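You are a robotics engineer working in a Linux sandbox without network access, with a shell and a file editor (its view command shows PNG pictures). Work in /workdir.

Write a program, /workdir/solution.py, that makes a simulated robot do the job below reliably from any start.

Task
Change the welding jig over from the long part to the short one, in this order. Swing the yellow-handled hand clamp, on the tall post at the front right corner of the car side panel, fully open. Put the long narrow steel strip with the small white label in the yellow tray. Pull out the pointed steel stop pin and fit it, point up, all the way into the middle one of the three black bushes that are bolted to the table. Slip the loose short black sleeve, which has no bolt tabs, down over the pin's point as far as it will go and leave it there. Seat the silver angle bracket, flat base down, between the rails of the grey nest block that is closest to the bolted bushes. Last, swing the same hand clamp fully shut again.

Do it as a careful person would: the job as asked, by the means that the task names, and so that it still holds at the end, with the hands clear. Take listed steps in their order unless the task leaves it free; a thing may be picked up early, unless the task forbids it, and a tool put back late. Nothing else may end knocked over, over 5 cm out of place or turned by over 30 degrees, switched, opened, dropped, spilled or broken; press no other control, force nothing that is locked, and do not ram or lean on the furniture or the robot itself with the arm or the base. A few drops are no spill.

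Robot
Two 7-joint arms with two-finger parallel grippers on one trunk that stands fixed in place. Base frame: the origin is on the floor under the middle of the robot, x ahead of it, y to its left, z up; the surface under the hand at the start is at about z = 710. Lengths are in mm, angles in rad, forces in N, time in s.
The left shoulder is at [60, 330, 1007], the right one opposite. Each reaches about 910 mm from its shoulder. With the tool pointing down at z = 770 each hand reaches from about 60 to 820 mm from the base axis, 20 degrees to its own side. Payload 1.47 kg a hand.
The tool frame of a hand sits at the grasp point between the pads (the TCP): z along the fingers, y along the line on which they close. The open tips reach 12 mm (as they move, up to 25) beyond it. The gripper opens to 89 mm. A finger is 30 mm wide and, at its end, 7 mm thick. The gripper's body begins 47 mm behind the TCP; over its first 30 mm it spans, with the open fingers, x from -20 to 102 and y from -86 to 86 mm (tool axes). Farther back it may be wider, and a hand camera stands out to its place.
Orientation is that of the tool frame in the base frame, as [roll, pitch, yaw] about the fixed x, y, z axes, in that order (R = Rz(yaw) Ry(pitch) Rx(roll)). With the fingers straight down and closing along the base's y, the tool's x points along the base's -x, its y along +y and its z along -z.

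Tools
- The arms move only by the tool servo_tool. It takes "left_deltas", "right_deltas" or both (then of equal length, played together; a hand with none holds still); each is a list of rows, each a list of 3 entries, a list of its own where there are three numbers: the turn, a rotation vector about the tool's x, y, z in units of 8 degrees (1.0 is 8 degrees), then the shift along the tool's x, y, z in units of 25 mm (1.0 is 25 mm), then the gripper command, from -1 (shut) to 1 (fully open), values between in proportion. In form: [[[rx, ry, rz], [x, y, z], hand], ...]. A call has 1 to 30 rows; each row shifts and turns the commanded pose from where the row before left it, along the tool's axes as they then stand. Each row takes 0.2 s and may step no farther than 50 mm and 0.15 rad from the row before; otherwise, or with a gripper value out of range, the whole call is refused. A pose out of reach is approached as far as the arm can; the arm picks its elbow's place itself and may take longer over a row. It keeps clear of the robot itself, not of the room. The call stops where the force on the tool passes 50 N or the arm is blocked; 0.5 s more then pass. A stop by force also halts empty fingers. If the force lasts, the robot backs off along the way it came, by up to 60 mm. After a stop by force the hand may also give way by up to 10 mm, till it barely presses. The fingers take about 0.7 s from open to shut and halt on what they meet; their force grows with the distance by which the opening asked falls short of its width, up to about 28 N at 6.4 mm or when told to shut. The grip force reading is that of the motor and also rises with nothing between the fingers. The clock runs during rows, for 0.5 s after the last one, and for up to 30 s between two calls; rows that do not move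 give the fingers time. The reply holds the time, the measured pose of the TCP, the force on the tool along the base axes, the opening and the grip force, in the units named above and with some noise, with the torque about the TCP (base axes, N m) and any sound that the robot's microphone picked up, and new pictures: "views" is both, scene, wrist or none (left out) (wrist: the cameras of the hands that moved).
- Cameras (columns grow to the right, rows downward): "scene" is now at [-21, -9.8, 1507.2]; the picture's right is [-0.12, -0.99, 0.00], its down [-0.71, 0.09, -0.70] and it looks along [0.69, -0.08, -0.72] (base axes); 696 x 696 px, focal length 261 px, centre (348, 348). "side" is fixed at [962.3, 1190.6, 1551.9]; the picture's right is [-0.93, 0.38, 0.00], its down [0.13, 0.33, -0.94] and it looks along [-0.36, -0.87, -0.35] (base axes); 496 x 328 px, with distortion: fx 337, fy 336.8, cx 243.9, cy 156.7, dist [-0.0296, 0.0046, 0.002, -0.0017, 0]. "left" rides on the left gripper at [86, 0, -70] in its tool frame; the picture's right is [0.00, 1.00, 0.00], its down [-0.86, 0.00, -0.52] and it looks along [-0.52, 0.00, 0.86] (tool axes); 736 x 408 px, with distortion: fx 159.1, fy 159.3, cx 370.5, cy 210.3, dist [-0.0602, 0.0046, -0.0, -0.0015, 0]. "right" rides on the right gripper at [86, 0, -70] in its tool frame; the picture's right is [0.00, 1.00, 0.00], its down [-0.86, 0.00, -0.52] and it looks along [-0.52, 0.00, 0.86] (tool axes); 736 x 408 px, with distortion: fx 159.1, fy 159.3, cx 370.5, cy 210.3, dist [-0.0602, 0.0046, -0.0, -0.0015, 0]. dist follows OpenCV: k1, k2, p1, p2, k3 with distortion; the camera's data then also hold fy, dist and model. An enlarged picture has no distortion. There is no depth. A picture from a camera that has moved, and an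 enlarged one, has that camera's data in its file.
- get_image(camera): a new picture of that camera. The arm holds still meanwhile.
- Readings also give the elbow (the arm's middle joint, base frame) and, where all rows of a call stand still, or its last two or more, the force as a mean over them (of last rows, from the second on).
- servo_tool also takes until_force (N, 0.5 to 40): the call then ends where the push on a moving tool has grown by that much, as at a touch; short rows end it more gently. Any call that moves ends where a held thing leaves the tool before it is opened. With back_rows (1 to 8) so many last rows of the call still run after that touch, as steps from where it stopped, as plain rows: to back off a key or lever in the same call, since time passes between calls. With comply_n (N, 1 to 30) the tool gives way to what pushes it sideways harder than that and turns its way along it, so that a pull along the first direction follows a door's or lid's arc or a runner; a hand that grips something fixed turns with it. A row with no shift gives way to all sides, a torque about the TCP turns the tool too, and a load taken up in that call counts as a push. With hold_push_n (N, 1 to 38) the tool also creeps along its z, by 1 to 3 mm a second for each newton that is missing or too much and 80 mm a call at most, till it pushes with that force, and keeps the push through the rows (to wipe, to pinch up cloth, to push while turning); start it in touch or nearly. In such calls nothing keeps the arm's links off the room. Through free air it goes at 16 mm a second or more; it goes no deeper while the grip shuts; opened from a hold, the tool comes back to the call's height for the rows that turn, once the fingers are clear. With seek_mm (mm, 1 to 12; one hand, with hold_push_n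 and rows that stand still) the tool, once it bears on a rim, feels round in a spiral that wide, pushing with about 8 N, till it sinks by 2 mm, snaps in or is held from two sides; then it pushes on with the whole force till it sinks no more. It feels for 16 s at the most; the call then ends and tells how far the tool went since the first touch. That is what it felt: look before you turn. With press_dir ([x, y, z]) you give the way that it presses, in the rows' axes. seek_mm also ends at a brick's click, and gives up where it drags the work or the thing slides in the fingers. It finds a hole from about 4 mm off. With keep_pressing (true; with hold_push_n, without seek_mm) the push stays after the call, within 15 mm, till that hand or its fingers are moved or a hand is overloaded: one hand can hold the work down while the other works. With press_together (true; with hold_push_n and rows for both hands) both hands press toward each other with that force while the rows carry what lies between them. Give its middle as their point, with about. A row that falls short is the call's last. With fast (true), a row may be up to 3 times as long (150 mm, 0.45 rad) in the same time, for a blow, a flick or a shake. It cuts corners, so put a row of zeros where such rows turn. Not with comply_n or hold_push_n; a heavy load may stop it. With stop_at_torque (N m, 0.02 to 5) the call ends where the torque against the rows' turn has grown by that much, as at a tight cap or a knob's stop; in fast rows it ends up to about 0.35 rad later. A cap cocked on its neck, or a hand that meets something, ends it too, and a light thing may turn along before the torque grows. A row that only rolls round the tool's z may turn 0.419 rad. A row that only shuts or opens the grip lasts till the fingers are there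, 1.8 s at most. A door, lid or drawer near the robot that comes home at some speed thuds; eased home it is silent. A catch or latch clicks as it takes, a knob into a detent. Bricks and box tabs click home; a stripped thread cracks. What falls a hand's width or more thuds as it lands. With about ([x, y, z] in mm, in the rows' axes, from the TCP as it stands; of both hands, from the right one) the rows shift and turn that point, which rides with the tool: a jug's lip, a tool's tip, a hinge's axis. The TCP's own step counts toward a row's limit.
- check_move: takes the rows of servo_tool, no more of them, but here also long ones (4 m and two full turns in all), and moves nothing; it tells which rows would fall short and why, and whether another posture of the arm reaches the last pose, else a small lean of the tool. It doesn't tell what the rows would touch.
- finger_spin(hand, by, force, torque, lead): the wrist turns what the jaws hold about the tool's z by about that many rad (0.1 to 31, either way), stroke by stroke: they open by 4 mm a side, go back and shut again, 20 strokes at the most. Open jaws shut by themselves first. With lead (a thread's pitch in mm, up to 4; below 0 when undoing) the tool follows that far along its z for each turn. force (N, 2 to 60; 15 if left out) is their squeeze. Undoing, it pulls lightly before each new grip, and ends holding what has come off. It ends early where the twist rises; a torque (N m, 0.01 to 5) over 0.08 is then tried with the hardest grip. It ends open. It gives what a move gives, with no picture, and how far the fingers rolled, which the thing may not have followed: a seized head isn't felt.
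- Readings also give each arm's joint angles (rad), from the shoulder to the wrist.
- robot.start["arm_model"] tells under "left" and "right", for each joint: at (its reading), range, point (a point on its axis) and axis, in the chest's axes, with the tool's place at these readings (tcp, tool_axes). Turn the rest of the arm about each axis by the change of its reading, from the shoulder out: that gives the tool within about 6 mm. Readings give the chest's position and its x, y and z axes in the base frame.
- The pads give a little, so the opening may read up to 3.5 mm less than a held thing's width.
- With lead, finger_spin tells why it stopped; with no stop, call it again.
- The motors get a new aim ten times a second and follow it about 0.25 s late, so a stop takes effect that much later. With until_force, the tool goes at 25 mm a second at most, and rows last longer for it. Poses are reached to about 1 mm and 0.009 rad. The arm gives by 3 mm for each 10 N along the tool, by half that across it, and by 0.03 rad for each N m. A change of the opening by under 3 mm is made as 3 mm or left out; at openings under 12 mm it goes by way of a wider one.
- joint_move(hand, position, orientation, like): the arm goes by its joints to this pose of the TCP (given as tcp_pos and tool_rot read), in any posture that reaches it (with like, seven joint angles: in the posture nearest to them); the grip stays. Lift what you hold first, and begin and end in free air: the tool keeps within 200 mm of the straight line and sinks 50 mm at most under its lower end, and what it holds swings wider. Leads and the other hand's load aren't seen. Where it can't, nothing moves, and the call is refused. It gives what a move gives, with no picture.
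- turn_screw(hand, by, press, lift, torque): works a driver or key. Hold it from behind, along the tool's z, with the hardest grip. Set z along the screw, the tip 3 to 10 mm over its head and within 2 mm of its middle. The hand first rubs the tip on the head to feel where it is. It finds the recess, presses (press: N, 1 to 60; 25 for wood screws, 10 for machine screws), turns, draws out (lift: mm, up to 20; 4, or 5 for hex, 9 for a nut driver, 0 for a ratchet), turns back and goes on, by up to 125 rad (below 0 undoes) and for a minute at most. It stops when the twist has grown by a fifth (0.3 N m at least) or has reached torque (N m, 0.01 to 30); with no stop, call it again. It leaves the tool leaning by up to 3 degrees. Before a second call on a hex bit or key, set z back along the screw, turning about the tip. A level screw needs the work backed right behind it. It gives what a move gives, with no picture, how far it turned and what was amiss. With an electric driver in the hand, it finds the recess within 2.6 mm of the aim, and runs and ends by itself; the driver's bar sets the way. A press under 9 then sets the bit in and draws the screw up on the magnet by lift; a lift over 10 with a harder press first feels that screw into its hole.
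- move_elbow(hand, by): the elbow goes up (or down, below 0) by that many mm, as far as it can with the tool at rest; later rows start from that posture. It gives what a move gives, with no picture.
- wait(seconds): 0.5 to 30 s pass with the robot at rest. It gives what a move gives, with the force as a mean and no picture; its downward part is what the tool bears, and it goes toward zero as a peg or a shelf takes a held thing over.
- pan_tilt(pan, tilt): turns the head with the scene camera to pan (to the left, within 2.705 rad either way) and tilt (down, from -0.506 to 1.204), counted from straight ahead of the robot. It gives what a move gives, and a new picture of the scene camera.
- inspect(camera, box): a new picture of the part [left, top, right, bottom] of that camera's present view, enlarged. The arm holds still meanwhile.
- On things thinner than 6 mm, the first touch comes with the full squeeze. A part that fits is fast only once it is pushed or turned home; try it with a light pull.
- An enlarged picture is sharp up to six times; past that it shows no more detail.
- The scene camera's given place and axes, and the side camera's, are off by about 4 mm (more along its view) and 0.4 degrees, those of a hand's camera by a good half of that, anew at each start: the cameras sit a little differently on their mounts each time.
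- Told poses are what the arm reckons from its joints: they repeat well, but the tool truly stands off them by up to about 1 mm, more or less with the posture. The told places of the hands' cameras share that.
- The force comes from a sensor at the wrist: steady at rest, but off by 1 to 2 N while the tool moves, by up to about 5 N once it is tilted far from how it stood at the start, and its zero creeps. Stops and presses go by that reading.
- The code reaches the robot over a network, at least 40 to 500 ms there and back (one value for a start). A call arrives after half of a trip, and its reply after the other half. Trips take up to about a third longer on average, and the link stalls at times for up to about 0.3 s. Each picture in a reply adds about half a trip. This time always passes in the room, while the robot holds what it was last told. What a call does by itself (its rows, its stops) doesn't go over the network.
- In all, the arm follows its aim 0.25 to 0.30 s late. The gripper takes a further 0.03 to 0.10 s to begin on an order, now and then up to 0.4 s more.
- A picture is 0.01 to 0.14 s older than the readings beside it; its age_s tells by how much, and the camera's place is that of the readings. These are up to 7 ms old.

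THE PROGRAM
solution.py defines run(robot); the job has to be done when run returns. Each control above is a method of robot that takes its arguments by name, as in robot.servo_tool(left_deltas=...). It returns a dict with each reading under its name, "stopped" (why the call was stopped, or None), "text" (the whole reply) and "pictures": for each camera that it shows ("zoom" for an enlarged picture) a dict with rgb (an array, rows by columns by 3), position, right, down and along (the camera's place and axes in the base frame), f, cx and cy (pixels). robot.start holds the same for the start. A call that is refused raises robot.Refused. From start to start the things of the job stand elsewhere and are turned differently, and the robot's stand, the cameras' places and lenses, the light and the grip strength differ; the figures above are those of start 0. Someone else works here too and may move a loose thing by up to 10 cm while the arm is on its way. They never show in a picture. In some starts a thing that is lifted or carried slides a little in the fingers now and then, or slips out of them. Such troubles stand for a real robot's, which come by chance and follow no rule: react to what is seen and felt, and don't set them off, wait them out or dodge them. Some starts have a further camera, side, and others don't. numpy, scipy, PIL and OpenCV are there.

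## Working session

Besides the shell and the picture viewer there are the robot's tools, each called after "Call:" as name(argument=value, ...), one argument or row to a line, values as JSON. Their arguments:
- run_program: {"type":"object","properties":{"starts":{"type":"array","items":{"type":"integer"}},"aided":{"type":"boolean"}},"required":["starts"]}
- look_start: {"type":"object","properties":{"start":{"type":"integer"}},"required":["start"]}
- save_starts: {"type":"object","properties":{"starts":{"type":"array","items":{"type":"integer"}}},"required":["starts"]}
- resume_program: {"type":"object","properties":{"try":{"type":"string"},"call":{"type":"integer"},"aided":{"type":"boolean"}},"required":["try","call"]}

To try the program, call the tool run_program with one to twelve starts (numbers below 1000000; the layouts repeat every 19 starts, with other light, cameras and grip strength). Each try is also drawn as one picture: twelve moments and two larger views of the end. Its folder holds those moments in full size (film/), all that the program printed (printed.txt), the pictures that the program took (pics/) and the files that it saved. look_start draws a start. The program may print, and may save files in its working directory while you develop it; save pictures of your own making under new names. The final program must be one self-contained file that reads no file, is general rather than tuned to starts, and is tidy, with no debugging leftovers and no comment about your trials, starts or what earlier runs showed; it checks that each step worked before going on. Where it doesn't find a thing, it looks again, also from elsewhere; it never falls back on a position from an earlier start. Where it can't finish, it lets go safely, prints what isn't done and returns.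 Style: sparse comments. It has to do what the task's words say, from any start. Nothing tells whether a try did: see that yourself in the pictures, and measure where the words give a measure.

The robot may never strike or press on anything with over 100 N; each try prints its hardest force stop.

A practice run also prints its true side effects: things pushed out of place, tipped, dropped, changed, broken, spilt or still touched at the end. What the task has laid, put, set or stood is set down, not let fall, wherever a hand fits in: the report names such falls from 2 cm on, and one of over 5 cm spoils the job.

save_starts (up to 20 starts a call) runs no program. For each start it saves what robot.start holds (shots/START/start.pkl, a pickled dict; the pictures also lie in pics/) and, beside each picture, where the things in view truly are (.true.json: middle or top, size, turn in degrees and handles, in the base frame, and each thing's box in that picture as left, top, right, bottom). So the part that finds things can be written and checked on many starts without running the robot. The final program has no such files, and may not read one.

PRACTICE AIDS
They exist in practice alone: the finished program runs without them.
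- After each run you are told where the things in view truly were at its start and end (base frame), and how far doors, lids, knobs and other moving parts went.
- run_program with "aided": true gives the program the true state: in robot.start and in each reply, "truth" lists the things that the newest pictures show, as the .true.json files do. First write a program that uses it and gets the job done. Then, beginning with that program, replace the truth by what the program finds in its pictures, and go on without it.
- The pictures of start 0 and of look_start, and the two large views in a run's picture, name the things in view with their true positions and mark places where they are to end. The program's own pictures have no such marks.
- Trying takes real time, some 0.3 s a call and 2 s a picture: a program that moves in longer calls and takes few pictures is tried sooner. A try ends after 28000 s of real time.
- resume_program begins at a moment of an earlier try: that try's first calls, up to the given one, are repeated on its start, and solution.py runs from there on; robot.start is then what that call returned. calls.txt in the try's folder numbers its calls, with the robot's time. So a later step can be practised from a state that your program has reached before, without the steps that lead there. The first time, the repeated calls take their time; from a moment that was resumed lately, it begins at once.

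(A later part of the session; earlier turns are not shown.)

```bash
cd /workdir && ls && wc -l src/*.py && cat build.py && cat src/10_geom.py src/20_models.py
```

```text
__pycache__
build.py
dev.py
devv.py
m1.json
m1.py
m1b.json
m1b.py
m1c.json
m1c.py
m2.json
m2.py
m3.json
m3.py
m4.json
m4.py
m5.json
m5.py
m6.py
m7.py
m8.py
m9.json
m9.py
mont.py
pics
runs
shots
solution.py
src
start0
t1.py
t2.py
t3.py
t4.py
t5.py
t6.py
t7.py
v
x_e1.py
x_e2.py
x_exp.py
x_log.py
x_survey.py
  167 src/10_geom.py
  105 src/20_models.py
  188 src/30_vision.py
  176 src/35_parts.py
  130 src/40_arm.py
  114 src/50_jig.py
  411 src/60_job.py
 1291 total
import sys,glob
src='\n\n'.join(open(f).read().strip('\n')+'\n' for f in sorted(glob.glob('/workdir/src/*.py')))
for extra in sys.argv[1:]: src+='\n\n'+open(extra).read()
open('/workdir/solution.py','w').write(src)
compile(src,'solution.py','exec');print(len(src.split('\n')),'lines')
import cv2
import numpy as np
from scipy.spatial import ConvexHull
from scipy.spatial.transform import Rotation

X, Y, Z = np.eye(3)
rad = np.radians


# ---------------------------------------------------------------- geometry

def unit(v):
    v = np.asarray(v, float)
    return v / (np.linalg.norm(v, axis=-1, keepdims=True) + 1e-12)


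def length(v):
    return float(np.linalg.norm(v))


def turn(v):
    return Rotation.from_rotvec(v).as_matrix()


def rotvec(R):
    return Rotation.from_matrix(R).as_rotvec()


def azimuth(v):
    return float(np.arctan2(v[1], v[0]))


def angle(a, b):
    return float(np.arccos(np.clip(unit(a) @ unit(b), -1, 1)))


def align(a, b=Z):
    """The least rotation that takes direction a to b."""
    return turn(unit(np.cross(a, b) + 1e-9 * X) * angle(a, b))


def grid(*axes):
    return np.stack(np.meshgrid(*axes, indexing="ij"), -1).reshape(-1, len(axes)).astype(float)


class Pose:
    def __init__(self, p=(0, 0, 0), R=np.eye(3)):
        self.p, self.R = np.array(p, float), np.array(R, float)

    def __matmul__(self, other):
        return Pose(self.at(other.p), self.R @ other.R)

    def __add__(self, shift):
        return Pose(self.p + shift, self.R)

    def at(self, points):
        return np.asarray(points, float) @ self.R.T + self.p

    def local(self, points):
        return (np.asarray(points, float) - self.p) @ self.R

    def inverse(self):
        return Pose(self.local([0, 0, 0]), self.R.T)

    def turned(self, v, about):
        R = turn(v)
        return Pose(about + R @ (self.p - about), R @ self.R)


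def ring(radius, count, phase=0.0):
    a = phase + np.arange(count) * 2 * np.pi / count
    return radius * np.c_[np.cos(a), np.sin(a), np.zeros(count)]


class Shape:
    """A part as convex solids, which hide things, and edge samples, which are sought in pictures."""

    def __init__(self, spacing=2.3):
        self.spacing = spacing
        self.solids, self.hulls, self.cones = [], [], []
        self.points, self.tangents = np.zeros((0, 3)), np.zeros((0, 3))

    def mark(self, points, tangents):
        self.points = np.vstack([self.points, points])
        self.tangents = np.vstack([self.tangents, np.broadcast_to(unit(tangents), points.shape)])

    def samples(self, a, b):
        count = int(length(b - a) / self.spacing) + 1
        return a + (np.arange(count)[:, None] + 0.5) / count * (b - a)

    def outline(self, corners, closed=True):
        corners = np.array(corners, float)
        for a, b in zip(corners if closed else corners[:-1], np.roll(corners, -1, 0)):
            self.mark(self.samples(a, b), b - a)
        return self

    def circle(self, radius, z, frame=Pose()):
        points = ring(radius, int(2 * np.pi * radius / self.spacing) + 6)
        self.mark(frame.at(points + z * Z), np.cross(Z, points) @ frame.R.T)
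        return self

    def solid(self, corners):
        self.solids.append(np.unique(ConvexHull(corners).equations.round(5), axis=0))
        self.hulls.append(corners)
        return self

    def prism(self, base, rise):
        base = np.array(base, float)
        self.outline(base).outline(base + rise)
        for corner in base:
            self.outline([corner, corner + rise], closed=False)
        return self.solid(np.vstack([base, base + rise]))

    def box(self, xs, ys, zs):
        base = [(xs[i], ys[j], zs[0]) for i, j in ((0, 0), (1, 0), (1, 1), (0, 1))]
        return self.prism(base, Z * (zs[1] - zs[0]))

    def lathe(self, profile, frame=Pose(), smooth=()):
        """A turned solid from (radius, z) pairs; those listed in smooth make no edge."""
        for i, (radius, z) in enumerate(profile):
            if i not in smooth:
                self.circle(radius, z, frame)
        self.cones += [(frame, *a, *b) for a, b in zip(profile, profile[1:])]
        return self.solid(frame.at(np.vstack([ring(radius, 20) + z * Z for radius, z in profile])))

    def without_seams(self):
        side = unit(np.cross(self.tangents, [0.3, 0.5, 0.8]))
        other = np.cross(self.tangents, side)
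        filled = sum(self.distance(self.points + c * side + s * other) < 0 for c, s, _ in ring(0.3, 24, 0.1))
        edge = (filled != 12) & (filled != 24)
        self.points, self.tangents = self.points[edge], self.tangents[edge]
        return self

    def distance(self, points):
        """About how far the points lie outside; below zero within."""
        return np.min([(points @ s[:, :3].T + s[:, 3]).max(-1) for s in self.solids], axis=0)

    def corners(self):
        return np.vstack(self.hulls)

    def hides(self, points, eye, margin=-0.12):
        hidden = np.zeros(len(points), bool)
        for s in self.solids:
            start = points @ s[:, :3].T + s[:, 3] - margin
            slope = (eye - points) @ s[:, :3].T + 1e-9
            cross = -start / slope
            enter = np.where(slope < 0, cross, 0).max(1)
            leave = np.where(slope > 0, cross, 1).min(1)
            hidden |= np.maximum(enter, 0) < np.minimum(leave, 1)
        return hidden

    def edges(self, eye):
        """The edge samples and silhouettes that show from eye, in the part's own axes."""
        points, tangents = [self.points], [self.tangents]
        for frame, r0, z0, r1, z1 in self.cones:
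            e = frame.local(eye)
            reach = (r0 + (r1 - r0) * (e[2] - z0) / (z1 - z0)) / (length(e[:2]) + 1e-9)
            for sign in (-1, 1) if abs(reach) < 1 else ():
                out = ring(1, 1, azimuth(e) + sign * np.arccos(reach))[0]
                a, b = frame.at([r0 * out + z0 * Z, r1 * out + z1 * Z])
                points.append(self.samples(a, b))
                tangents.append(np.tile(unit(b - a), (len(points[-1]), 1)))
        points, tangents = np.vstack(points), np.vstack(tangents)
        shown = ~self.hides(points, eye) & (np.abs(np.sum(unit(eye - points) * tangents, 1)) < 0.97)
        return points[shown], tangents[shown]


# ---------------------------------------------------------------- shapes of the hand and the jig

OPEN = 88.7
TABLE = 710.0
HANDLE_LEAN, HANDLE_SWING = rad(19), rad(75)


def finger_reach(opening):
    return float(np.interp(opening, [0, 22, 44, 58, OPEN], [24.5, 25.3, 23.6, 21.5, 12]))


def fingers(opening):
    """What the hand hides from its own camera."""
    shape, tip, inner = Shape(200), finger_reach(opening) - 0.8, opening / 2
    for side in (-1, 1):
        shape.box((-14.5, 14.5), (side * inner, side * (inner + 9.5)), (tip - 45, tip))
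        shape.box((-17, 17), (side * min(inner, 22), side * (inner + 30)), (-60, tip - 38))
    return shape.box((-36, 36), (-45, 45), (-75, -49))


def hand_points(opening):
    """Points on the fingers, and on the rest of the hand and wrist."""
    tip, inner = finger_reach(opening), opening / 2
    across = np.outer([-1, 1], inner + np.array([0, 4.2, 8.5])).ravel()
    blades = grid(np.linspace(-15, 15, 7), across, [tip, tip - 10, tip - 20, tip - 30])
    body = [grid([-17, 17], [-inner - 38, -inner - 20, inner + 20, inner + 38], [tip - 45, -50]),
            grid([-35, -12, 12, 35], [-45, -22, 0, 22, 45], [-47]), grid([58, 80, 102], [-25, 0, 25], [-47, -85]),
            grid([-62], [-25, 0, 25], [-80, -110]), *(ring(55, 8) - z * Z for z in range(150, 400, 50))]
    return blades, np.vstack(body)


def finger_edges():
    shape = Shape(1.0)
    for line in [((14.5, 47, 11.2), (14.5, 51.5, 11.2)), ((14.5, 52.6, 9.4), (14.6, 52.6, -5.1)),
                 ((14.6, 53.5, -7.6), (14.7, 53.5, -26.6)), ((11.5, 44.35, 10.2), (-11, 44.35, 10)),
                 ((-13.9, 44.35, 6.2), (-13.7, 44.35, -22.8))]:
        shape.outline(line, closed=False).outline(np.multiply(line, [1, -1, 1]), closed=False)
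    return shape


def sleeve_shape():
    return Shape().lathe([(19.8, 0.5), (19.8, 29.5)]).circle(9.5, 30).circle(8.5, 29).circle(9.5, 0).circle(8.5, 1)


def bush_shape():
    shape = sleeve_shape()
    for side in (-1, 1):
        shape.box((side * 19, side * 35), (-10, 10), (0.5, 6)).lathe([(4.7, 6), (4.7, 10.5)], Pose([side * 28, 0, 0]))
    return shape


def pin_shape():
    shape = Shape(1.6).lathe([(8, 0), (8, 30)]).lathe([(13, 30), (13, 36)])
    return shape.lathe([(9, 36), (9, 64), (3, 80)], smooth=(1,))


def nest_shape():
    """The origin is the middle of the pocket's floor."""
    shape = Shape(3).box((-59, 59), (-49.2, 49.2), (-30, 0))
    shape.box((-29.3, 29.3), (26.1, 40), (0, 12)).box((-29.3, 29.3), (-40, -26.4), (0, 8.5))
    for side in (-1, 1):
        shape.box((side * 41.15, side * 55.15), (-29.3, 29.3), (0, 12))
        for y in (-40.4, 40.4):
            shape.lathe([(5.15, 0), (5.15, 4.8)], Pose([side * 48.9, y, 0]))
    return shape


def strip_shape():
    shape = Shape().box((-49.8, 47.4), (-15.9, 15.9), (0, 2.8)).box((47.4, 49.8), (-15.9, 15.9), (0, 23.9))
    return shape.without_seams().outline([(-40.8, -7, 2.8), (-18.8, -7, 2.8), (-18.8, 7, 2.8), (-40.8, 7, 2.8)])


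def bracket_shape():
    shape = Shape().box((-39.5, 39.5), (-24.2, 22.5), (0, 3.2)).box((-39.9, 39.9), (22.5, 24.4), (0, 36))
    shape.box((-24.8, 24.8), (21, 22.5), (15.3, 21.9))
    hexagon = ring(1, 6, rad(-15.5))
    for side in (-1, 1):
        shape.prism([(side * 40, 22, 3.2), (side * 40, 22, 32.1), (side * 40, -12, 3.2)], -2.1 * side * X)
        shape.prism(7.55 * hexagon + [side * 20, -3, 3.2], 5.1 * Z)
    return shape.without_seams().outline(3.9 * hexagon + [-20, -3, 8.3]).outline(3.9 * hexagon + [20, -3, 8.3])


def tray_shape():
    shape = Shape(5).box((-66, 66), (-96.7, 96.7), (0, 3.5))
    for side in (-1, 1):
        shape.box((side * 66, side * 69), (-99.7, 99.7), (0, 35.5))
        shape.box((-66, 66), (side * 96.7, side * 99.7), (0, 35.5))
        shape.box((side * 69, side * 76), (-80, 80), (32, 35.4))
    return shape.without_seams()


def clamp_shape():
    """The origin is the pivot, y runs along the axle and z along the handle."""
    cap = [(13.7 * np.cos(a), 13.7 * np.sin(a)) for a in rad([0, 28, 55, 80])]
    profile = [(r, 104 - z) for r, z in cap[::-1]] + [(r, 179.5 + z) for r, z in cap]
    shape = Shape(3).lathe(profile, smooth=range(8)).box((-6.7, 6.7), (-9.7, 9.7), (25, 93))
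    axle = Pose(R=turn(-np.pi / 2 * X))
    for side in (-1, 1):
        shape.lathe([(39, side * 16.2), (39, side * 29.8)], axle).lathe([(15.5, side * 29.8), (15.5, side * 43)], axle)
    return shape.solid(axle.at(np.vstack([ring(28, 12) + 16 * Z, ring(28, 12) - 16 * Z])))


def post_shape():
    """The room to leave for the clamp's post and the panel behind it."""
    return Shape(2000).box((-70, 70), (-70, 70), (-600, -10)).box((40, 900), (-100, 1500), (-600, 0))
```

```bash
cd /workdir && cat src/30_vision.py src/35_parts.py
```

```text
# ---------------------------------------------------------------- pictures

GREY, BLACK, YELLOW = range(3)


class View:
    """A picture with its camera. Blinds (right before it) and scenery are (shape, pose) pairs that hide things."""

    def __init__(self, picture, camera=None, blinds=()):
        self.rgb = np.ascontiguousarray(picture["rgb"])
        axes = np.column_stack([picture["right"], picture["down"], picture["along"]])
        self.camera = camera or Pose(picture["position"], turn(rotvec(axes)))
        self.focal = np.array([picture["f"], picture.get("fy", picture["f"])])
        self.centre = np.array([picture["cx"], picture["cy"]]) - 0.5
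        self.distortion = picture.get("dist")
        self.size = np.array(self.rgb.shape[1::-1])
        self.blinds, self.scenery = list(blinds), []
        self.maps = {}

    def project(self, points):
        c = self.camera.local(points)
        xy = c[..., :2] / np.maximum(c[..., 2:], 1e-3)
        if self.distortion is not None:
            k1, k2, p1, p2, k3 = self.distortion
            r2 = np.minimum(np.sum(xy * xy, -1, keepdims=True), 12)
            p = np.array([p2, p1])
            xy = xy * (1 + r2 * (k1 + r2 * (k2 + r2 * k3)) + 2 * (xy @ p)[..., None]) + r2 * p
        return xy * self.focal + self.centre

    def ray(self, pixel):
        return unit(self.camera.R @ np.r_[(pixel - self.centre) / self.focal, 1])

    def covers(self, pixels, border=2):
        return np.all((pixels > border) & (pixels < self.size - 1 - border), axis=-1)

    def clear(self, points):
        free = self.covers(self.project(points))
        for hiding, margin in (self.blinds, 0.6), (self.scenery, -1.0):
            for shape, pose in hiding:
                free &= ~shape.hides(pose.local(points), pose.local(self.camera.p), margin)
        return free

    def box(self, point, radius):
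        """The part of the picture that holds a ball around point."""
        pixels = self.project(point + ring(radius, 12) @ (self.camera.R @ align(self.camera.local(point)).T).T)
        low, high = np.clip(pixels.min(0), 0, self.size - 40), np.clip(pixels.max(0), 40, self.size)
        return [int(v) for v in (*low, *np.maximum(high, low + 40))]

    def scale(self, point):
        """Pixels to the millimetre at point."""
        return self.focal[0] / max(self.camera.local(point)[2], 20)

    def gradients(self, blur):
        """Colour gradients in units of what grain and the table's mottling give."""
        if blur not in self.maps:
            image = cv2.GaussianBlur(self.rgb.astype(np.float32), (0, 0), blur)
            gx, gy = (cv2.Sobel(image, -1, *d, scale=1 / 8) for d in ((1, 0), (0, 1)))
            grain = np.median(np.sqrt(np.sum(gx * gx + gy * gy, 2)))
            floor = 1.5 * grain + (0.012 * cv2.blur(image.mean(2), (7, 7)) + 0.3) / blur
            self.maps[blur] = gx / floor[..., None], gy / floor[..., None]
        return self.maps[blur]

    def responses(self, width):
        """For eight directions of its normal, how surely an edge passes through a window of that many pixels."""
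        if "edges" not in self.maps:
            gx, gy = self.gradients(1.0)
            xx, xy, yy = (np.sum(a * b, 2) for a, b in ((gx, gx), (gx, gy), (gy, gy)))
            across = np.sqrt(np.maximum([c * c * xx + 2 * c * s * xy + s * s * yy for c, s, _ in ring(1, 16)[:8]], 0))
            layers = np.clip((across - 2 * np.roll(across, 4, 0)) / 1.5 - 0.4, 0, 1).astype(np.float32)
            self.maps["edges"] = [cv2.blur(layer, (3, 3)) for layer in layers]
        if ("near", width) not in self.maps:
            window = np.ones((width, width))
            self.maps["near", width] = np.array([cv2.blur(cv2.dilate(e, window), window.shape) for e in self.maps["edges"]])
        return self.maps["near", width]

    def unblinded(self):
        mask = np.zeros(self.rgb.shape[:2], np.uint8)
        mask[2:-2, 2:-2] = 1
        for shape, pose in self.blinds:
            for hull in shape.hulls:
                cv2.fillConvexPoly(mask, cv2.convexHull(np.clip(self.project(pose.at(hull)), -9e3, 9e3).astype(np.int32)), 0)
        return mask

    def tones(self, points):
        """Whether the picture is grey, black or yellow at the points."""
        if "tones" not in self.maps:
            r, g, b = cv2.GaussianBlur(self.rgb, (0, 0), 1).astype(np.float32).transpose(2, 0, 1)
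            black = np.maximum(np.maximum(r, g), b) < 0.36 * np.percentile(g, 75)
            self.maps["tones"] = np.where((r - b > 0.35 * r + 8) & (g > 0.45 * r), YELLOW, np.where(black, BLACK, GREY))
        u, v = np.moveaxis(np.clip(self.project(points), 0, self.size - 1).astype(int), -1, 0)
        return self.maps["tones"][v, u]

    def edges(self, shape, pose):
        points, tangents = shape.edges(pose.local(self.camera.p))
        points, tangents = pose.at(points), tangents @ pose.R.T
        free = self.clear(points)
        points, tangents = points[free], tangents[free]
        pixels = self.project(points)
        along = unit(self.project(points + 0.1 * tangents) - pixels)
        return points, pixels, along[:, ::-1] * [1, -1]

    def offsets(self, pixels, normals, reach):
        """The distance along each normal to the likeliest edge, and how sure that edge is."""
        steps = np.arange(-np.ceil(reach) - 1, np.ceil(reach) + 1.1, 0.5)
        grid = pixels[:, None] + steps[:, None] * normals[:, None]
        gx, gy = (sample(g, grid) for g in self.gradients(1.0))
        nx, ny = normals.T[:, :, None, None]
        across, along = (np.linalg.norm(g, axis=2) for g in (nx * gx + ny * gy, nx * gy - ny * gx))
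        before, middle, after = across[:, :-2], across[:, 1:-1], across[:, 2:]
        peak = (middle >= before) & (middle > after) & (middle > 1.5 * along[:, 1:-1])
        sure = np.clip(middle - 0.7, 0, 1) * peak
        best = np.argmax(sure * middle ** 0.3 * np.exp(-(steps[1:-1] / reach) ** 2), 1)
        a, b, c, sure = (v[np.arange(len(best)), best] for v in (before, middle, after, sure))
        return steps[1:-1][best] + np.clip(0.25 * (a - c) / (a - 2 * b + c - 1e-6), -0.5, 0.5), sure


def sample(image, grid):
    return cv2.remap(image, grid.astype(np.float32), None, cv2.INTER_LINEAR, borderMode=cv2.BORDER_REPLICATE)


def refine(views, shape, pose, spread, axes=np.eye(3), reach=3.0, prior=None):
    """Pulls a shape onto the edges in the views. Spread bounds three shifts (mm) and turns (degrees) along axes.

    Gives the pose and the share of its edges that were found.
    """
    prior = prior or pose
    spread = np.maximum(np.r_[spread[:3], rad(spread[3:])], 1e-6)
    support = 0.0
    for band in np.r_[np.geomspace(reach, 0.6, 6), 0.6, 0.6]:
        rows = [np.diag(1 / spread)]
        misses = [np.r_[(prior.p - pose.p) @ axes, rotvec(prior.R @ pose.R.T) @ axes] / spread]
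        found = []
        for view in views:
            points, pixels, normals = view.edges(shape, pose)
            if len(points) < 8:
                continue
            width = max(band * view.scale(pose.p), 1.6)
            offsets, sure = view.offsets(pixels, normals, width)
            moves = list(axes.T) + [np.cross(a, points - pose.p) for a in axes.T]
            slopes = np.column_stack([np.sum((view.project(points + 1e-3 * m) - pixels) * normals, 1) for m in moves])
            weight = np.sqrt(sure / (1 + (2.5 * offsets / width) ** 2)) / (0.7 * width)
            rows.append(1e3 * slopes * weight[:, None])
            misses.append(offsets * weight)
            found.append(sure * (np.abs(offsets) < width))
        if not found:
            return pose, 0.0
        step = np.linalg.lstsq(np.vstack(rows) * spread, np.concatenate(misses), rcond=None)[0] * spread
        pose = Pose(pose.p + axes @ step[:3], turn(axes @ step[3:]) @ pose.R)
        support = float(np.concatenate(found).mean())
    return pose, support


def search(view, shape, starts, shifts, step, count=1):
    """Tries each start pose at each shift, step mm apart; gives the few distinct ones that match the edges best."""
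    middle = shifts.mean(0)
    layers = view.responses(int(np.clip(step * view.scale(starts[0].p + middle), 1, 21)) | 1)
    unblinded, found = view.unblinded(), []
    for start in starts:
        points, tangents = shape.edges((start + middle).local(view.camera.p))
        thin = slice(None, None, len(points) // 150 + 1)
        points, tangents = start.at(points[thin]), tangents[thin] @ start.R.T
        along = view.project(points + middle + 0.1 * tangents) - view.project(points + middle)
        layer = np.rint(np.arctan2(-along[:, 0], along[:, 1]) * 8 / np.pi).astype(int) % 8
        u, v = np.moveaxis(np.clip(view.project(points + shifts[:, None]) + 0.5, 0, view.size - 1).astype(int), -1, 0)
        shown = unblinded[v, u]
        scores = np.sum(layers[layer, v, u] * shown, 1) / (0.7 * shown.sum(1) + 0.3 * len(points) + 1)
        found += [(scores[i], start + shifts[i]) for i in np.argsort(-scores)[:count]]
    return distinct(found, 3 * step, count)


def distinct(found, apart, count):
    """The best of some (score, pose) pairs, leaving out near repeats."""
    best = []
    for score, pose in sorted(found, key=lambda f: -f[0]):
        if len(best) < count and all(length(pose.p - b.p) > apart or np.trace(pose.R @ b.R.T) < 2.75 for _, b in best):
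            best.append((score, pose))
    return best


def fit(view, shape, pose, spread, step, axes=np.eye(3)):
    """Homes in on a shape that lies within about twice step of pose; spread and result are as for refine."""
    prior, radius = pose, np.linalg.norm(shape.corners(), axis=1).max()
    while step > max(0.7, 1.5 / view.scale(pose.p)):
        shifts = grid(*(np.arange(-2, 3) * step if s >= step else [0] for s in spread[:3])) @ axes.T
        turns = grid(*([0, -step / radius, step / radius] if rad(s) * radius >= step else [0] for s in spread[3:]))
        pose = search(view, shape, [pose.turned(axes @ t, pose.p) for t in turns], shifts, step)[0][1]
        step *= 0.55
    return refine([view], shape, pose, spread, axes, 2 * step, prior)
# ---------------------------------------------------------------- the things of the job

FLIP = Pose(30 * Z, turn(np.pi * Y))


class Grasp:
    """The tool's pose in a part's axes, the width between the pads, and how much it is disliked."""

    def __init__(self, tool, width, cost=0.0):
        self.tool, self.width, self.cost = tool, width, cost
        self.gap = min(width + 22, OPEN)


def grasps(frames, width, tips, cost=0.0):
    """Grasps that close along each frame's y; tips are (lean in degrees, x, z) of the fingertips, and mirrored."""
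    found = []
    for lean, x, z in sorted({(side * lean, side * x, z) for lean, x, z in tips for side in (-1, 1)}):
        along = np.array([np.sin(rad(lean)), 0, -np.cos(rad(lean))])
        for closing in Y, -Y:
            tool = Pose([x, 0, z] - finger_reach(width) * along, np.c_[np.cross(closing, along), closing, along])
            found += [Grasp(frame @ tool, width, cost) for frame in frames]
    return found


def spins(count, span=2 * np.pi):
    return [Pose(R=turn(span * i / count * Z)) for i in range(count)]


class Thing:
    """Marks are points that show in its tone; downs are the ways in which it can lie, the usual one first."""

    def __init__(self, name, shape, tone, marks, downs=(-Z,), yaws=30, holds=(), lathed=False):
        self.name, self.shape, self.tone, self.marks = name, shape, tone, np.array(marks, float)
        self.yaws, self.grasps, self.lathed = yaws, list(holds), lathed
        self.corners = shape.corners()
        self.low, self.high = self.corners.min(0), self.corners.max(0)
        self.centre, self.radius = (self.low + self.high) / 2, length(self.high - self.low) / 2
        self.rests = [self.resting(align(-unit(down))) for down in downs]
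        self.pose, self.rough, self.doubts = None, True, []

    def resting(self, R):
        return Pose(np.r_[-(R @ self.centre)[:2], -(self.corners @ R[2]).min()], R)

    def middle(self):
        return self.pose.at(self.centre)

    def toned(self, view, marks):
        return np.mean(view.tones(marks) == self.tone, axis=-1)

    def match(self, view, guess, spread, step, axes=np.eye(3)):
        """As fit, but a lathed thing keeps its turn about its own axis."""
        pose, support = fit(view, self.shape, guess, spread, step, axes)
        if self.lathed:
            pose = Pose(pose.p, align(guess.R[:, 2], pose.R[:, 2]) @ guess.R)
        return pose, support

    def hunt(self, view, rest, spots, tilt=1, step=6, count=8):
        """Tries it lying one way at the spots, turned every way; gives (support, pose) pairs."""
        spots = spots[view.covers(view.project(spots), 8)]
        spots = spots[self.toned(view, rest.at(self.marks) + spots[:, None]) > 0.3]
        if not len(spots):
            return []
        starts = [spin @ rest for spin in spins(1 if self.lathed and abs(rest.R[2, 2]) > 0.9 else self.yaws)]
        cells = np.floor(spots[:, :2] / (0.35 * length(view.camera.p - spots.mean(0))))
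        rough = [f for cell in np.unique(cells, axis=0)
                 for f in search(view, self.shape, starts, spots[(cells == cell).all(1)], step, count)]
        spread = [9, 9, max(1, tilt / 2), tilt, tilt, 9]
        fits = [self.match(view, pose, spread, step / 1.5) for _, pose in distinct(rough, 3 * step, count)]
        return [(support, pose) for pose, support in fits if self.toned(view, pose.at(self.marks)) >= 0.6]


def make_strip():
    tab = Pose([48.6, 0, 0], turn(np.pi / 2 * Z))
    holds = grasps([tab], 2.8, [(0, 0, 6.5), (10, 1.5, 9), (20, 3, 11.5), (30, 4, 14), (75, 6, 21), (90, 9, 21.5)])
    holds += grasps([Pose([25, 0, 0])], 32, [(180, 0, 9), (165, 2, 7)], cost=3)
    marks = grid([-30, 0, 30], [-8, 8], [1.5])
    return Thing("strip", strip_shape(), GREY, marks, [-Z, Y, -Y, [-21, 0, 100]], holds=holds)


def make_pin():
    tips = [(0, 0, 39), (10, 2, 41), (20, 3.5, 44), (30, -4.5, 42), (45, -2.3, 46), (70, 3, 55), (90, 8, 54)]
    return Thing("pin", pin_shape(), BLACK, ring(11, 10) + 33 * Z, [-Z, [1, 0, 0.14], [1, 0, -0.165]],
                 holds=grasps(spins(12, np.pi), 18, tips), lathed=True)


def make_sleeve():
    tips = [(0, 0, 9), (10, 2, 10.5), (20, 3.5, 12), (30, 3, 11), (45, 5, 14), (90, 12, 15)]
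    frames = [spin @ end for spin in spins(12, np.pi) for end in (Pose(), FLIP)]
    return Thing("sleeve", sleeve_shape(), BLACK, np.vstack([ring(15, 6) + z * Z for z in (5, 25)]), [-Z, X],
                 holds=grasps(frames, 41, tips), lathed=True)


def make_bracket():
    holds = grasps([Pose([0, 23.2, 0])], 2.9, [(0, 0, 15), (10, 1.5, 17.5), (20, 3, 20), (45, 5, 26), (60, 5, 28)])
    ends = [(lean, 2 * np.sin(rad(lean)), -2 * np.cos(rad(lean))) for lean in range(0, 181, 15)]
    holds += grasps([Pose([0, 8, 14], turn(np.pi / 2 * Z))], 80, ends, cost=6)
    marks = grid([-25, 0, 25], [-12, 16], [3])
    return Thing("bracket", bracket_shape(), GREY, marks, [-Z, Y, X, -X, [0, -33, 47]], holds=holds)


def make_tray():
    return Thing("tray", tray_shape(), YELLOW, grid([-45, 0, 45], [-70, 0, 70], [10]), yaws=45)


def make_bush():
    return Thing("bush", bush_shape(), BLACK, grid([-31, -23, 23, 31], [-7, 7], [4]), yaws=17)


def make_nest():
    return Thing("nest", nest_shape(), GREY, grid([-30, 0, 30], [-20, 20], [0]), yaws=36)


class Clamp(Thing):
    def __init__(self):
        super().__init__("clamp", clamp_shape(), YELLOW, grid([0], [-6, 6], [108, 140, 175]))

    def level(self):
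        """The frame at the pivot with z up and x toward the panel."""
        return Pose(self.pose.p, turn(azimuth(np.cross(self.pose.R[:, 1], Z)) * Z))

    def lean(self):
        x, _, z = self.pose.R[:, 2] @ self.level().R
        return float(np.arctan2(x, z))

    def spot(self, view, places):
        """Tries it shut, with its pivot at the places; gives (support, pose) pairs."""
        shut = Pose(R=turn(HANDLE_LEAN * Y))
        places = places[view.covers(view.project(places), 8)]
        places = places[self.toned(view, shut.at(self.marks) + places[:, None]) == 1]
        places = places[self.toned(view, shut.at(grid([0], [0], [0, 50, 85])) + places[:, None]) == 0]
        if not len(places):
            return []
        starts = [Pose(R=turn(yaw * Z)) @ shut for yaw in rad([-20, -10, 0, 10, 20])]
        rough = search(view, self.shape, starts, places, 6, 12)
        return [fit(view, self.shape, pose, [30, 10, 15, 1, 2, 9], 5)[::-1] for _, pose in rough]


class Place:
    """Where a part is to go: (pose, cost) goals in the target's axes, and from what height it is guided in.

    It has to be aimed within play, and is there once it lies in box with its z within tilt degrees of the target's.
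    """

    def __init__(self, target, goals, entry, play=3, box=None, tilt=180):
        self.target, self.goals, self.entry, self.play, self.box, self.tilt = target, goals, entry, play, box, tilt

    def frame(self):
        return self.target.pose if self.target else Pose()

    def holds(self, part, pose, margin=0.0):
        local = self.frame().inverse() @ pose
        corners = local.at(part.corners)
        inside = np.all(corners > np.add(self.box[0], margin)) and np.all(corners < np.subtract(self.box[1], margin))
        return bool(inside) and angle(local.R[:, 2], Z) <= rad(self.tilt)


def in_tray(strip, tray):
    place = Place(tray, [], 34, 3, ([-70, -101, -14], [70, 101, 52]))
    for i, rest in enumerate(strip.rests):
        for spot in grid([-25, 0, 25], [-50, 0, 50], [3.5]):
            goals = [Pose(spot) @ spin @ rest for spin in spins(12)]
            place.goals += [(g, 3 * (i > 0) + length(spot) / 80) for g in goals if place.holds(strip, tray.pose @ g, 13)]
    return place


def in_bush(bush):
    return Place(bush, [(spin, 0) for spin in spins(24)], 30, 0.5, ([-18, -18, -4], [18, 18, 83.5]), 6)


def on_pin(bush):
    goals = [(Pose(65 * Z) @ spin @ end, 0) for spin in spins(12) for end in (Pose(), FLIP)]
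    return Place(bush, goals, 15, 0.7, ([-25, -25, 32], [25, 25, 100]))


def in_nest(nest):
    return Place(nest, [(spin, 0) for spin in spins(2)], 12, 0.35, ([-44, -29, -4], [44, 29, 39.5]), 3.5)
```

```bash
cd /workdir && cat src/40_arm.py src/50_jig.py
```

```text
# ---------------------------------------------------------------- arms

class Trouble(Exception):
    """Something did not go as planned; the step may be tried again."""


def tool_axes(heading, tilt=(0, 0, 0)):
    """Fingers down with the camera toward heading, then tilted by a rotation vector."""
    return turn(tilt) @ turn(heading * Z) @ np.diag([1.0, -1.0, -1.0])


def leaning(heading, lean):
    """As tool_axes, with the fingers swung toward heading."""
    return tool_axes(heading, lean * np.array([np.sin(heading), -np.cos(heading), 0]))


class Arm:
    def __init__(self, robot, side):
        self.robot, self.side, start = robot, side, robot.start
        self.shoulder = np.add(start["chest position"], start["arm_model"][side]["point"][0])
        self.read(start)
        self.aim, self.width = self.pose, OPEN
        self.load, self.grasp = None, None
        self.lens = start["pictures"][side]
        self.mount = self.pose.inverse() @ View(self.lens).camera
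        outward = np.sign(self.shoulder[1])
        self.home = Pose(self.shoulder + [290, outward * 290, 0], tool_axes(outward * rad(125)))

    def read(self, reply):
        axes = Rotation.from_euler("xyz", reply[self.side + "_tool_rot"]).as_matrix()
        self.pose = Pose(reply[self.side + "_tcp_pos"], axes)
        self.opening = reply[self.side + "_opening"]
        self.force = np.array(reply[self.side + "_wrist_force"])
        self.reply = reply

    def rows(self, poses):
        steps = [a.inverse() @ b for a, b in zip([self.aim, *poses], poses)]
        rows = [[list(rotvec(s.R) / rad(8)), list(s.p / 25), 2 * self.width / OPEN - 1] for s in steps]
        return {self.side + "_deltas": rows}

    def play(self, poses, **options):
        """Runs through the poses; gives the reason if it was stopped."""
        for first in range(0, len(poses), 30):
            part = poses[first:first + 30]
            reply = self.robot.servo_tool(**self.rows(part), **options)
            self.read(reply)
            self.aim = self.pose if reply["stopped"] else part[-1]
            if reply["stopped"]:
                return reply["stopped"]
        return None

    def split(self, pose):
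        """A pose as position, tilt and a heading within half a turn of the way the arm points."""
        level = align(-pose.R[:, 2])
        bearing = azimuth(pose.p - self.shoulder)
        heading = bearing + (azimuth(level @ pose.R[:, 0]) - bearing + np.pi) % (2 * np.pi) - np.pi
        return np.r_[pose.p, -rotvec(level), heading]

    def line(self, start, goal, step=45):
        a, b = self.split(start), self.split(goal)
        turning = length(b[3:6] - a[3:6]) + abs(b[6] - a[6])
        count = int(max(length(b[:3] - a[:3]) / step, turning / 0.14)) + 1
        return [Pose(s[:3], tool_axes(s[6], s[3:6])) for s in np.linspace(a, b, count + 1)[1:]]

    def move(self, *goals, step=45):
        """Goes through free air, and makes sure of having arrived."""
        poses = [p for a, b in zip([self.aim, *goals], goals) for p in self.line(a, b, step)]
        stopped = self.play(poses + poses[-1:])
        if not stopped and not self.near(goals[-1], 1.5):
            self.aim = self.pose
            stopped = self.play(self.line(self.aim, goals[-1], step) + poses[-1:])
        if stopped or not self.near(goals[-1], 4):
            self.aim = self.pose
            raise Trouble(f"the {self.side} hand did not get there ({stopped or 'out of reach'})")

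    def near(self, goal, tolerance):
        return length(goal.p - self.pose.p) < tolerance and length(rotvec(goal.R @ self.pose.R.T)) < tolerance / 100

    def settle(self, goal, tolerance):
        """Makes up for the play in the joints."""
        self.move(goal)
        for _ in range(5):
            if length((goal.p - self.pose.p)[:2]) < tolerance:
                break
            self.play([self.aim + np.clip(0.7 * (goal.p - self.pose.p), -1, 1)] * 2)

    def feel(self, goal, force, step):
        """Goes straight toward goal; tells whether something was met."""
        return bool(self.play(self.line(self.aim, goal, step), until_force=force))

    def grip(self, width):
        self.width = width
        self.play([self.aim])

    def holding(self, width):
        return max(width - 5, 1.2) < self.opening < width + 5

    def reaches(self, poses):
        return "fall short" not in self.robot.check_move(**self.rows(poses))["text"]

    def strain(self, tools):
        """How awkward tool poses over the table are; endless where they are out of reach."""
        along, wrist = tools.R[..., 2], tools.p - 247 * tools.R[..., 2] - self.shoulder
        out = unit(wrist - np.sum(wrist * along, -1, keepdims=True) * along)
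        span = np.linalg.norm(wrist - 76 * out, axis=-1)
        bearing = unit((tools.p - self.shoulder) * [1, 1, 0])
        twist = np.arccos(np.clip(np.sum(tools.R[..., 0] * out, -1), -1, 1))
        lean, inward = np.arccos(np.clip(-along[..., 2], -1, 1)), np.maximum(-np.sum(along * bearing, -1), 0)
        cost = 3 * ((span - 400) / 210) ** 6 + (twist / rad(100)) ** 2 + lean / rad(18) + 6 * inward
        return np.where((np.abs(span - 400) < 212) & (twist < rad(150)) & (lean < rad(100)), cost, np.inf)

    def unwind(self):
        """Goes home by the joints, into the posture that leaves the most room."""
        rotation = Rotation.from_matrix(self.home.R).as_euler("xyz")
        self.read(self.robot.joint_move(hand=self.side, position=list(self.home.p), orientation=list(rotation),
                                        like=[-0.8, 0.1, 0, 2.2, 0, 0.9, 0.6]))
        self.aim = self.pose

    def look(self, point, radius):
        camera = self.pose @ self.mount
        reply = self.robot.inspect(camera=self.side, box=View(self.lens, camera).box(point, radius))
        return View(reply["pictures"]["zoom"], camera, [(fingers(self.opening), self.pose)])

    def calibrate(self):
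        """Finds how the camera really sits, from the outline of the open fingers."""
        view = self.look(self.pose.p, 40)
        view.blinds = []
        seen, support = refine([view], finger_edges(), self.pose, [3, 3, 3, 0.4, 0.4, 0.4], self.pose.R, reach=4)
        self.mount = seen.inverse() @ view.camera
        return support > 0.6
# ---------------------------------------------------------------- what is known, and planning

HOVER = 75


def backed(tool, distance):
    return tool + tool.R[:, 2] * -distance


def body_points(opening, load=None, grasp=None):
    """Points on the hand and on what it holds, in the tool's axes."""
    held = [grasp.tool.local(np.vstack([load.corners, load.shape.points[::4]]))] if load else []
    return np.vstack([*hand_points(opening), *held])


class Jig:
    def __init__(self):
        self.clamp, self.tray, self.bushes, self.nests = Clamp(), make_tray(), [], []
        self.strip, self.pin, self.sleeve, self.bracket = make_strip(), make_pin(), make_sleeve(), make_bracket()
        self.post = Thing("post", post_shape(), GREY, [Z])

    def known(self, *but):
        things = [self.clamp, self.tray, self.strip, self.pin, self.sleeve, self.bracket, *self.bushes, *self.nests]
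        return [thing for thing in things if thing.pose and thing not in but]

    def room(self, points, *but):
        """How far the points are from the table and from all known things."""
        room = points[:, 2].min() - TABLE
        for thing in self.known(*but) + [self.post] * bool(self.post.pose):
            local = thing.pose.local(points)
            local = local[np.all((local > thing.low - 60) & (local < thing.high + 60), axis=1)]
            if len(local):
                room = min(room, thing.shape.distance(local).min())
        return room

    def floors(self, thing, spots):
        """Sorts spots by what a thing would lie on there; gives (spots, how far it may be tilted) pairs."""
        groups, spots = [], spots.copy()
        for under, height, tilt in [(nest, 6, 12) for nest in self.nests] + [(self.tray, 3.5, 1)]:
            if under.pose and under is not thing:
                inside = np.all(np.abs(under.pose.local(spots)[:, :2]) < under.high[:2], axis=1)
                groups.append((spots[inside] * [1, 1, 0] + under.pose.at(height * Z)[2] * Z, tilt))
                spots = spots[~inside]
        return groups + [(spots, 1)]

    def table(self, step):
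        """The spots of the table that lie before the post and within the arms' reach."""
        far = self.clamp.pose.p[0] - 40 if self.clamp.pose else 800
        return grid(np.arange(150, far, step), np.arange(-650, 850, step), [TABLE])

    def free_spots(self, part, near, count):
        spots = self.table(35)
        spots = spots[(spots[:, 0] > spots[:, 0].max() - 360) & (spots[:, 0] < spots[:, 0].max() - 170)]
        around = np.vstack([ring(r, 16) + 12 * Z for r in np.linspace(0, part.radius + 45, 6)])
        free = [spot for spot in spots if self.room(spot + around, part) > 11]
        return sorted(free, key=lambda spot: length(spot - near))[:count]

    def tightness(self, part, pose, grasp):
        """A cost for the lack of room around a hand that takes or leaves the part at pose."""
        tool, (blades, body) = pose @ grasp.tool, hand_points(grasp.gap)
        blades = np.vstack([blades, hand_points(grasp.width + 8)[0], blades - 35 * Z, blades - HOVER * Z])
        room = min(self.room(tool.at(blades), part), self.room(tool.at(np.vstack([body, body - HOVER * Z])), part) - 6)
        if room < 1.5 or part.shape.distance(grasp.tool.at(body)).min() < 4:
            return np.inf
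        return 0.5 * max(8 - room, 0)

    def plan(self, arms, part, start, place, holds):
        """The cheapest (cost, arm, grasp, goal) that takes the part from start (None if it is held) to a place."""
        if not place.goals:
            return None
        tools, frame = Pose([g.tool.p for g in holds], [g.tool.R for g in holds]), place.frame()
        costs = np.array([[arm.strain(frame @ goal @ tools) + cost for goal, cost in place.goals] for arm in arms])
        costs += [g.cost for g in holds]
        if start:
            costs += np.array([arm.strain(start @ tools) for arm in arms])[:, None]
        best, taking, tried = (np.inf,), {}, 0
        for a, k, g in zip(*np.unravel_index(np.argsort(costs, axis=None), costs.shape)):
            if costs[a, k, g] >= best[0] or tried > 300:
                break
            if g not in taking:
                taking[g] = self.tightness(part, start, holds[g]) if start else 0
            cost, goal = costs[a, k, g] + taking[g], place.goals[k][0]
            if cost < best[0]:
                cost, tried = cost + self.tightness(part, frame @ goal, holds[g]), tried + 1
                best = (cost, arms[a], holds[g], goal) if cost < best[0] else best
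        return best if best[0] < np.inf else None

    def on_table(self, part, near, count):
        goals = [(Pose(spot) @ spin @ rest, 2 * (i > 0)) for spot in self.free_spots(part, near, count)
                 for i, rest in enumerate(part.rests) for spin in spins(8)]
        return Place(None, goals, 12)

    def relay(self, arms, part, place):
        """Free places on the table from which the part can go on to its own."""
        stop = self.on_table(part, np.array([420, 0, TABLE]), 1)
        onward = [(goal, self.plan(arms, part, goal, place, part.grasps)) for goal, _ in stop.goals]
        stop.goals = [(goal, plan[0]) for goal, plan in onward if plan]
        return stop

    def route(self, arm, goal):
        """Poses that take the hand up, over everything known, and down to goal."""
        points, routes = body_points(arm.opening, arm.load, arm.grasp), []
        for height in (52, 70, 100, 140) if arm.load else (95, 140):
            a, b = (pose + max(TABLE + height - pose.at(points)[:, 2].min(), 0) * Z for pose in (arm.aim, goal))
            straight = arm.line(a, b, 20)
            for swerve in 0, -60, 60, -130:
                middle = straight[len(straight) // 2] + swerve * X
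                poses = arm.line(a, middle, 20) + arm.line(middle, b, 20)
                room = min(self.room(pose.at(points), arm.load) for pose in poses)
                awkward = sum(np.isinf(arm.strain(pose)) for pose in poses)
                routes.append((min(room, 15) - 3 * awkward, [a, middle, b, goal]))
                if routes[-1][0] == 15:
                    return routes[-1][1]
        return max(routes, key=lambda route: route[0])[1]
```

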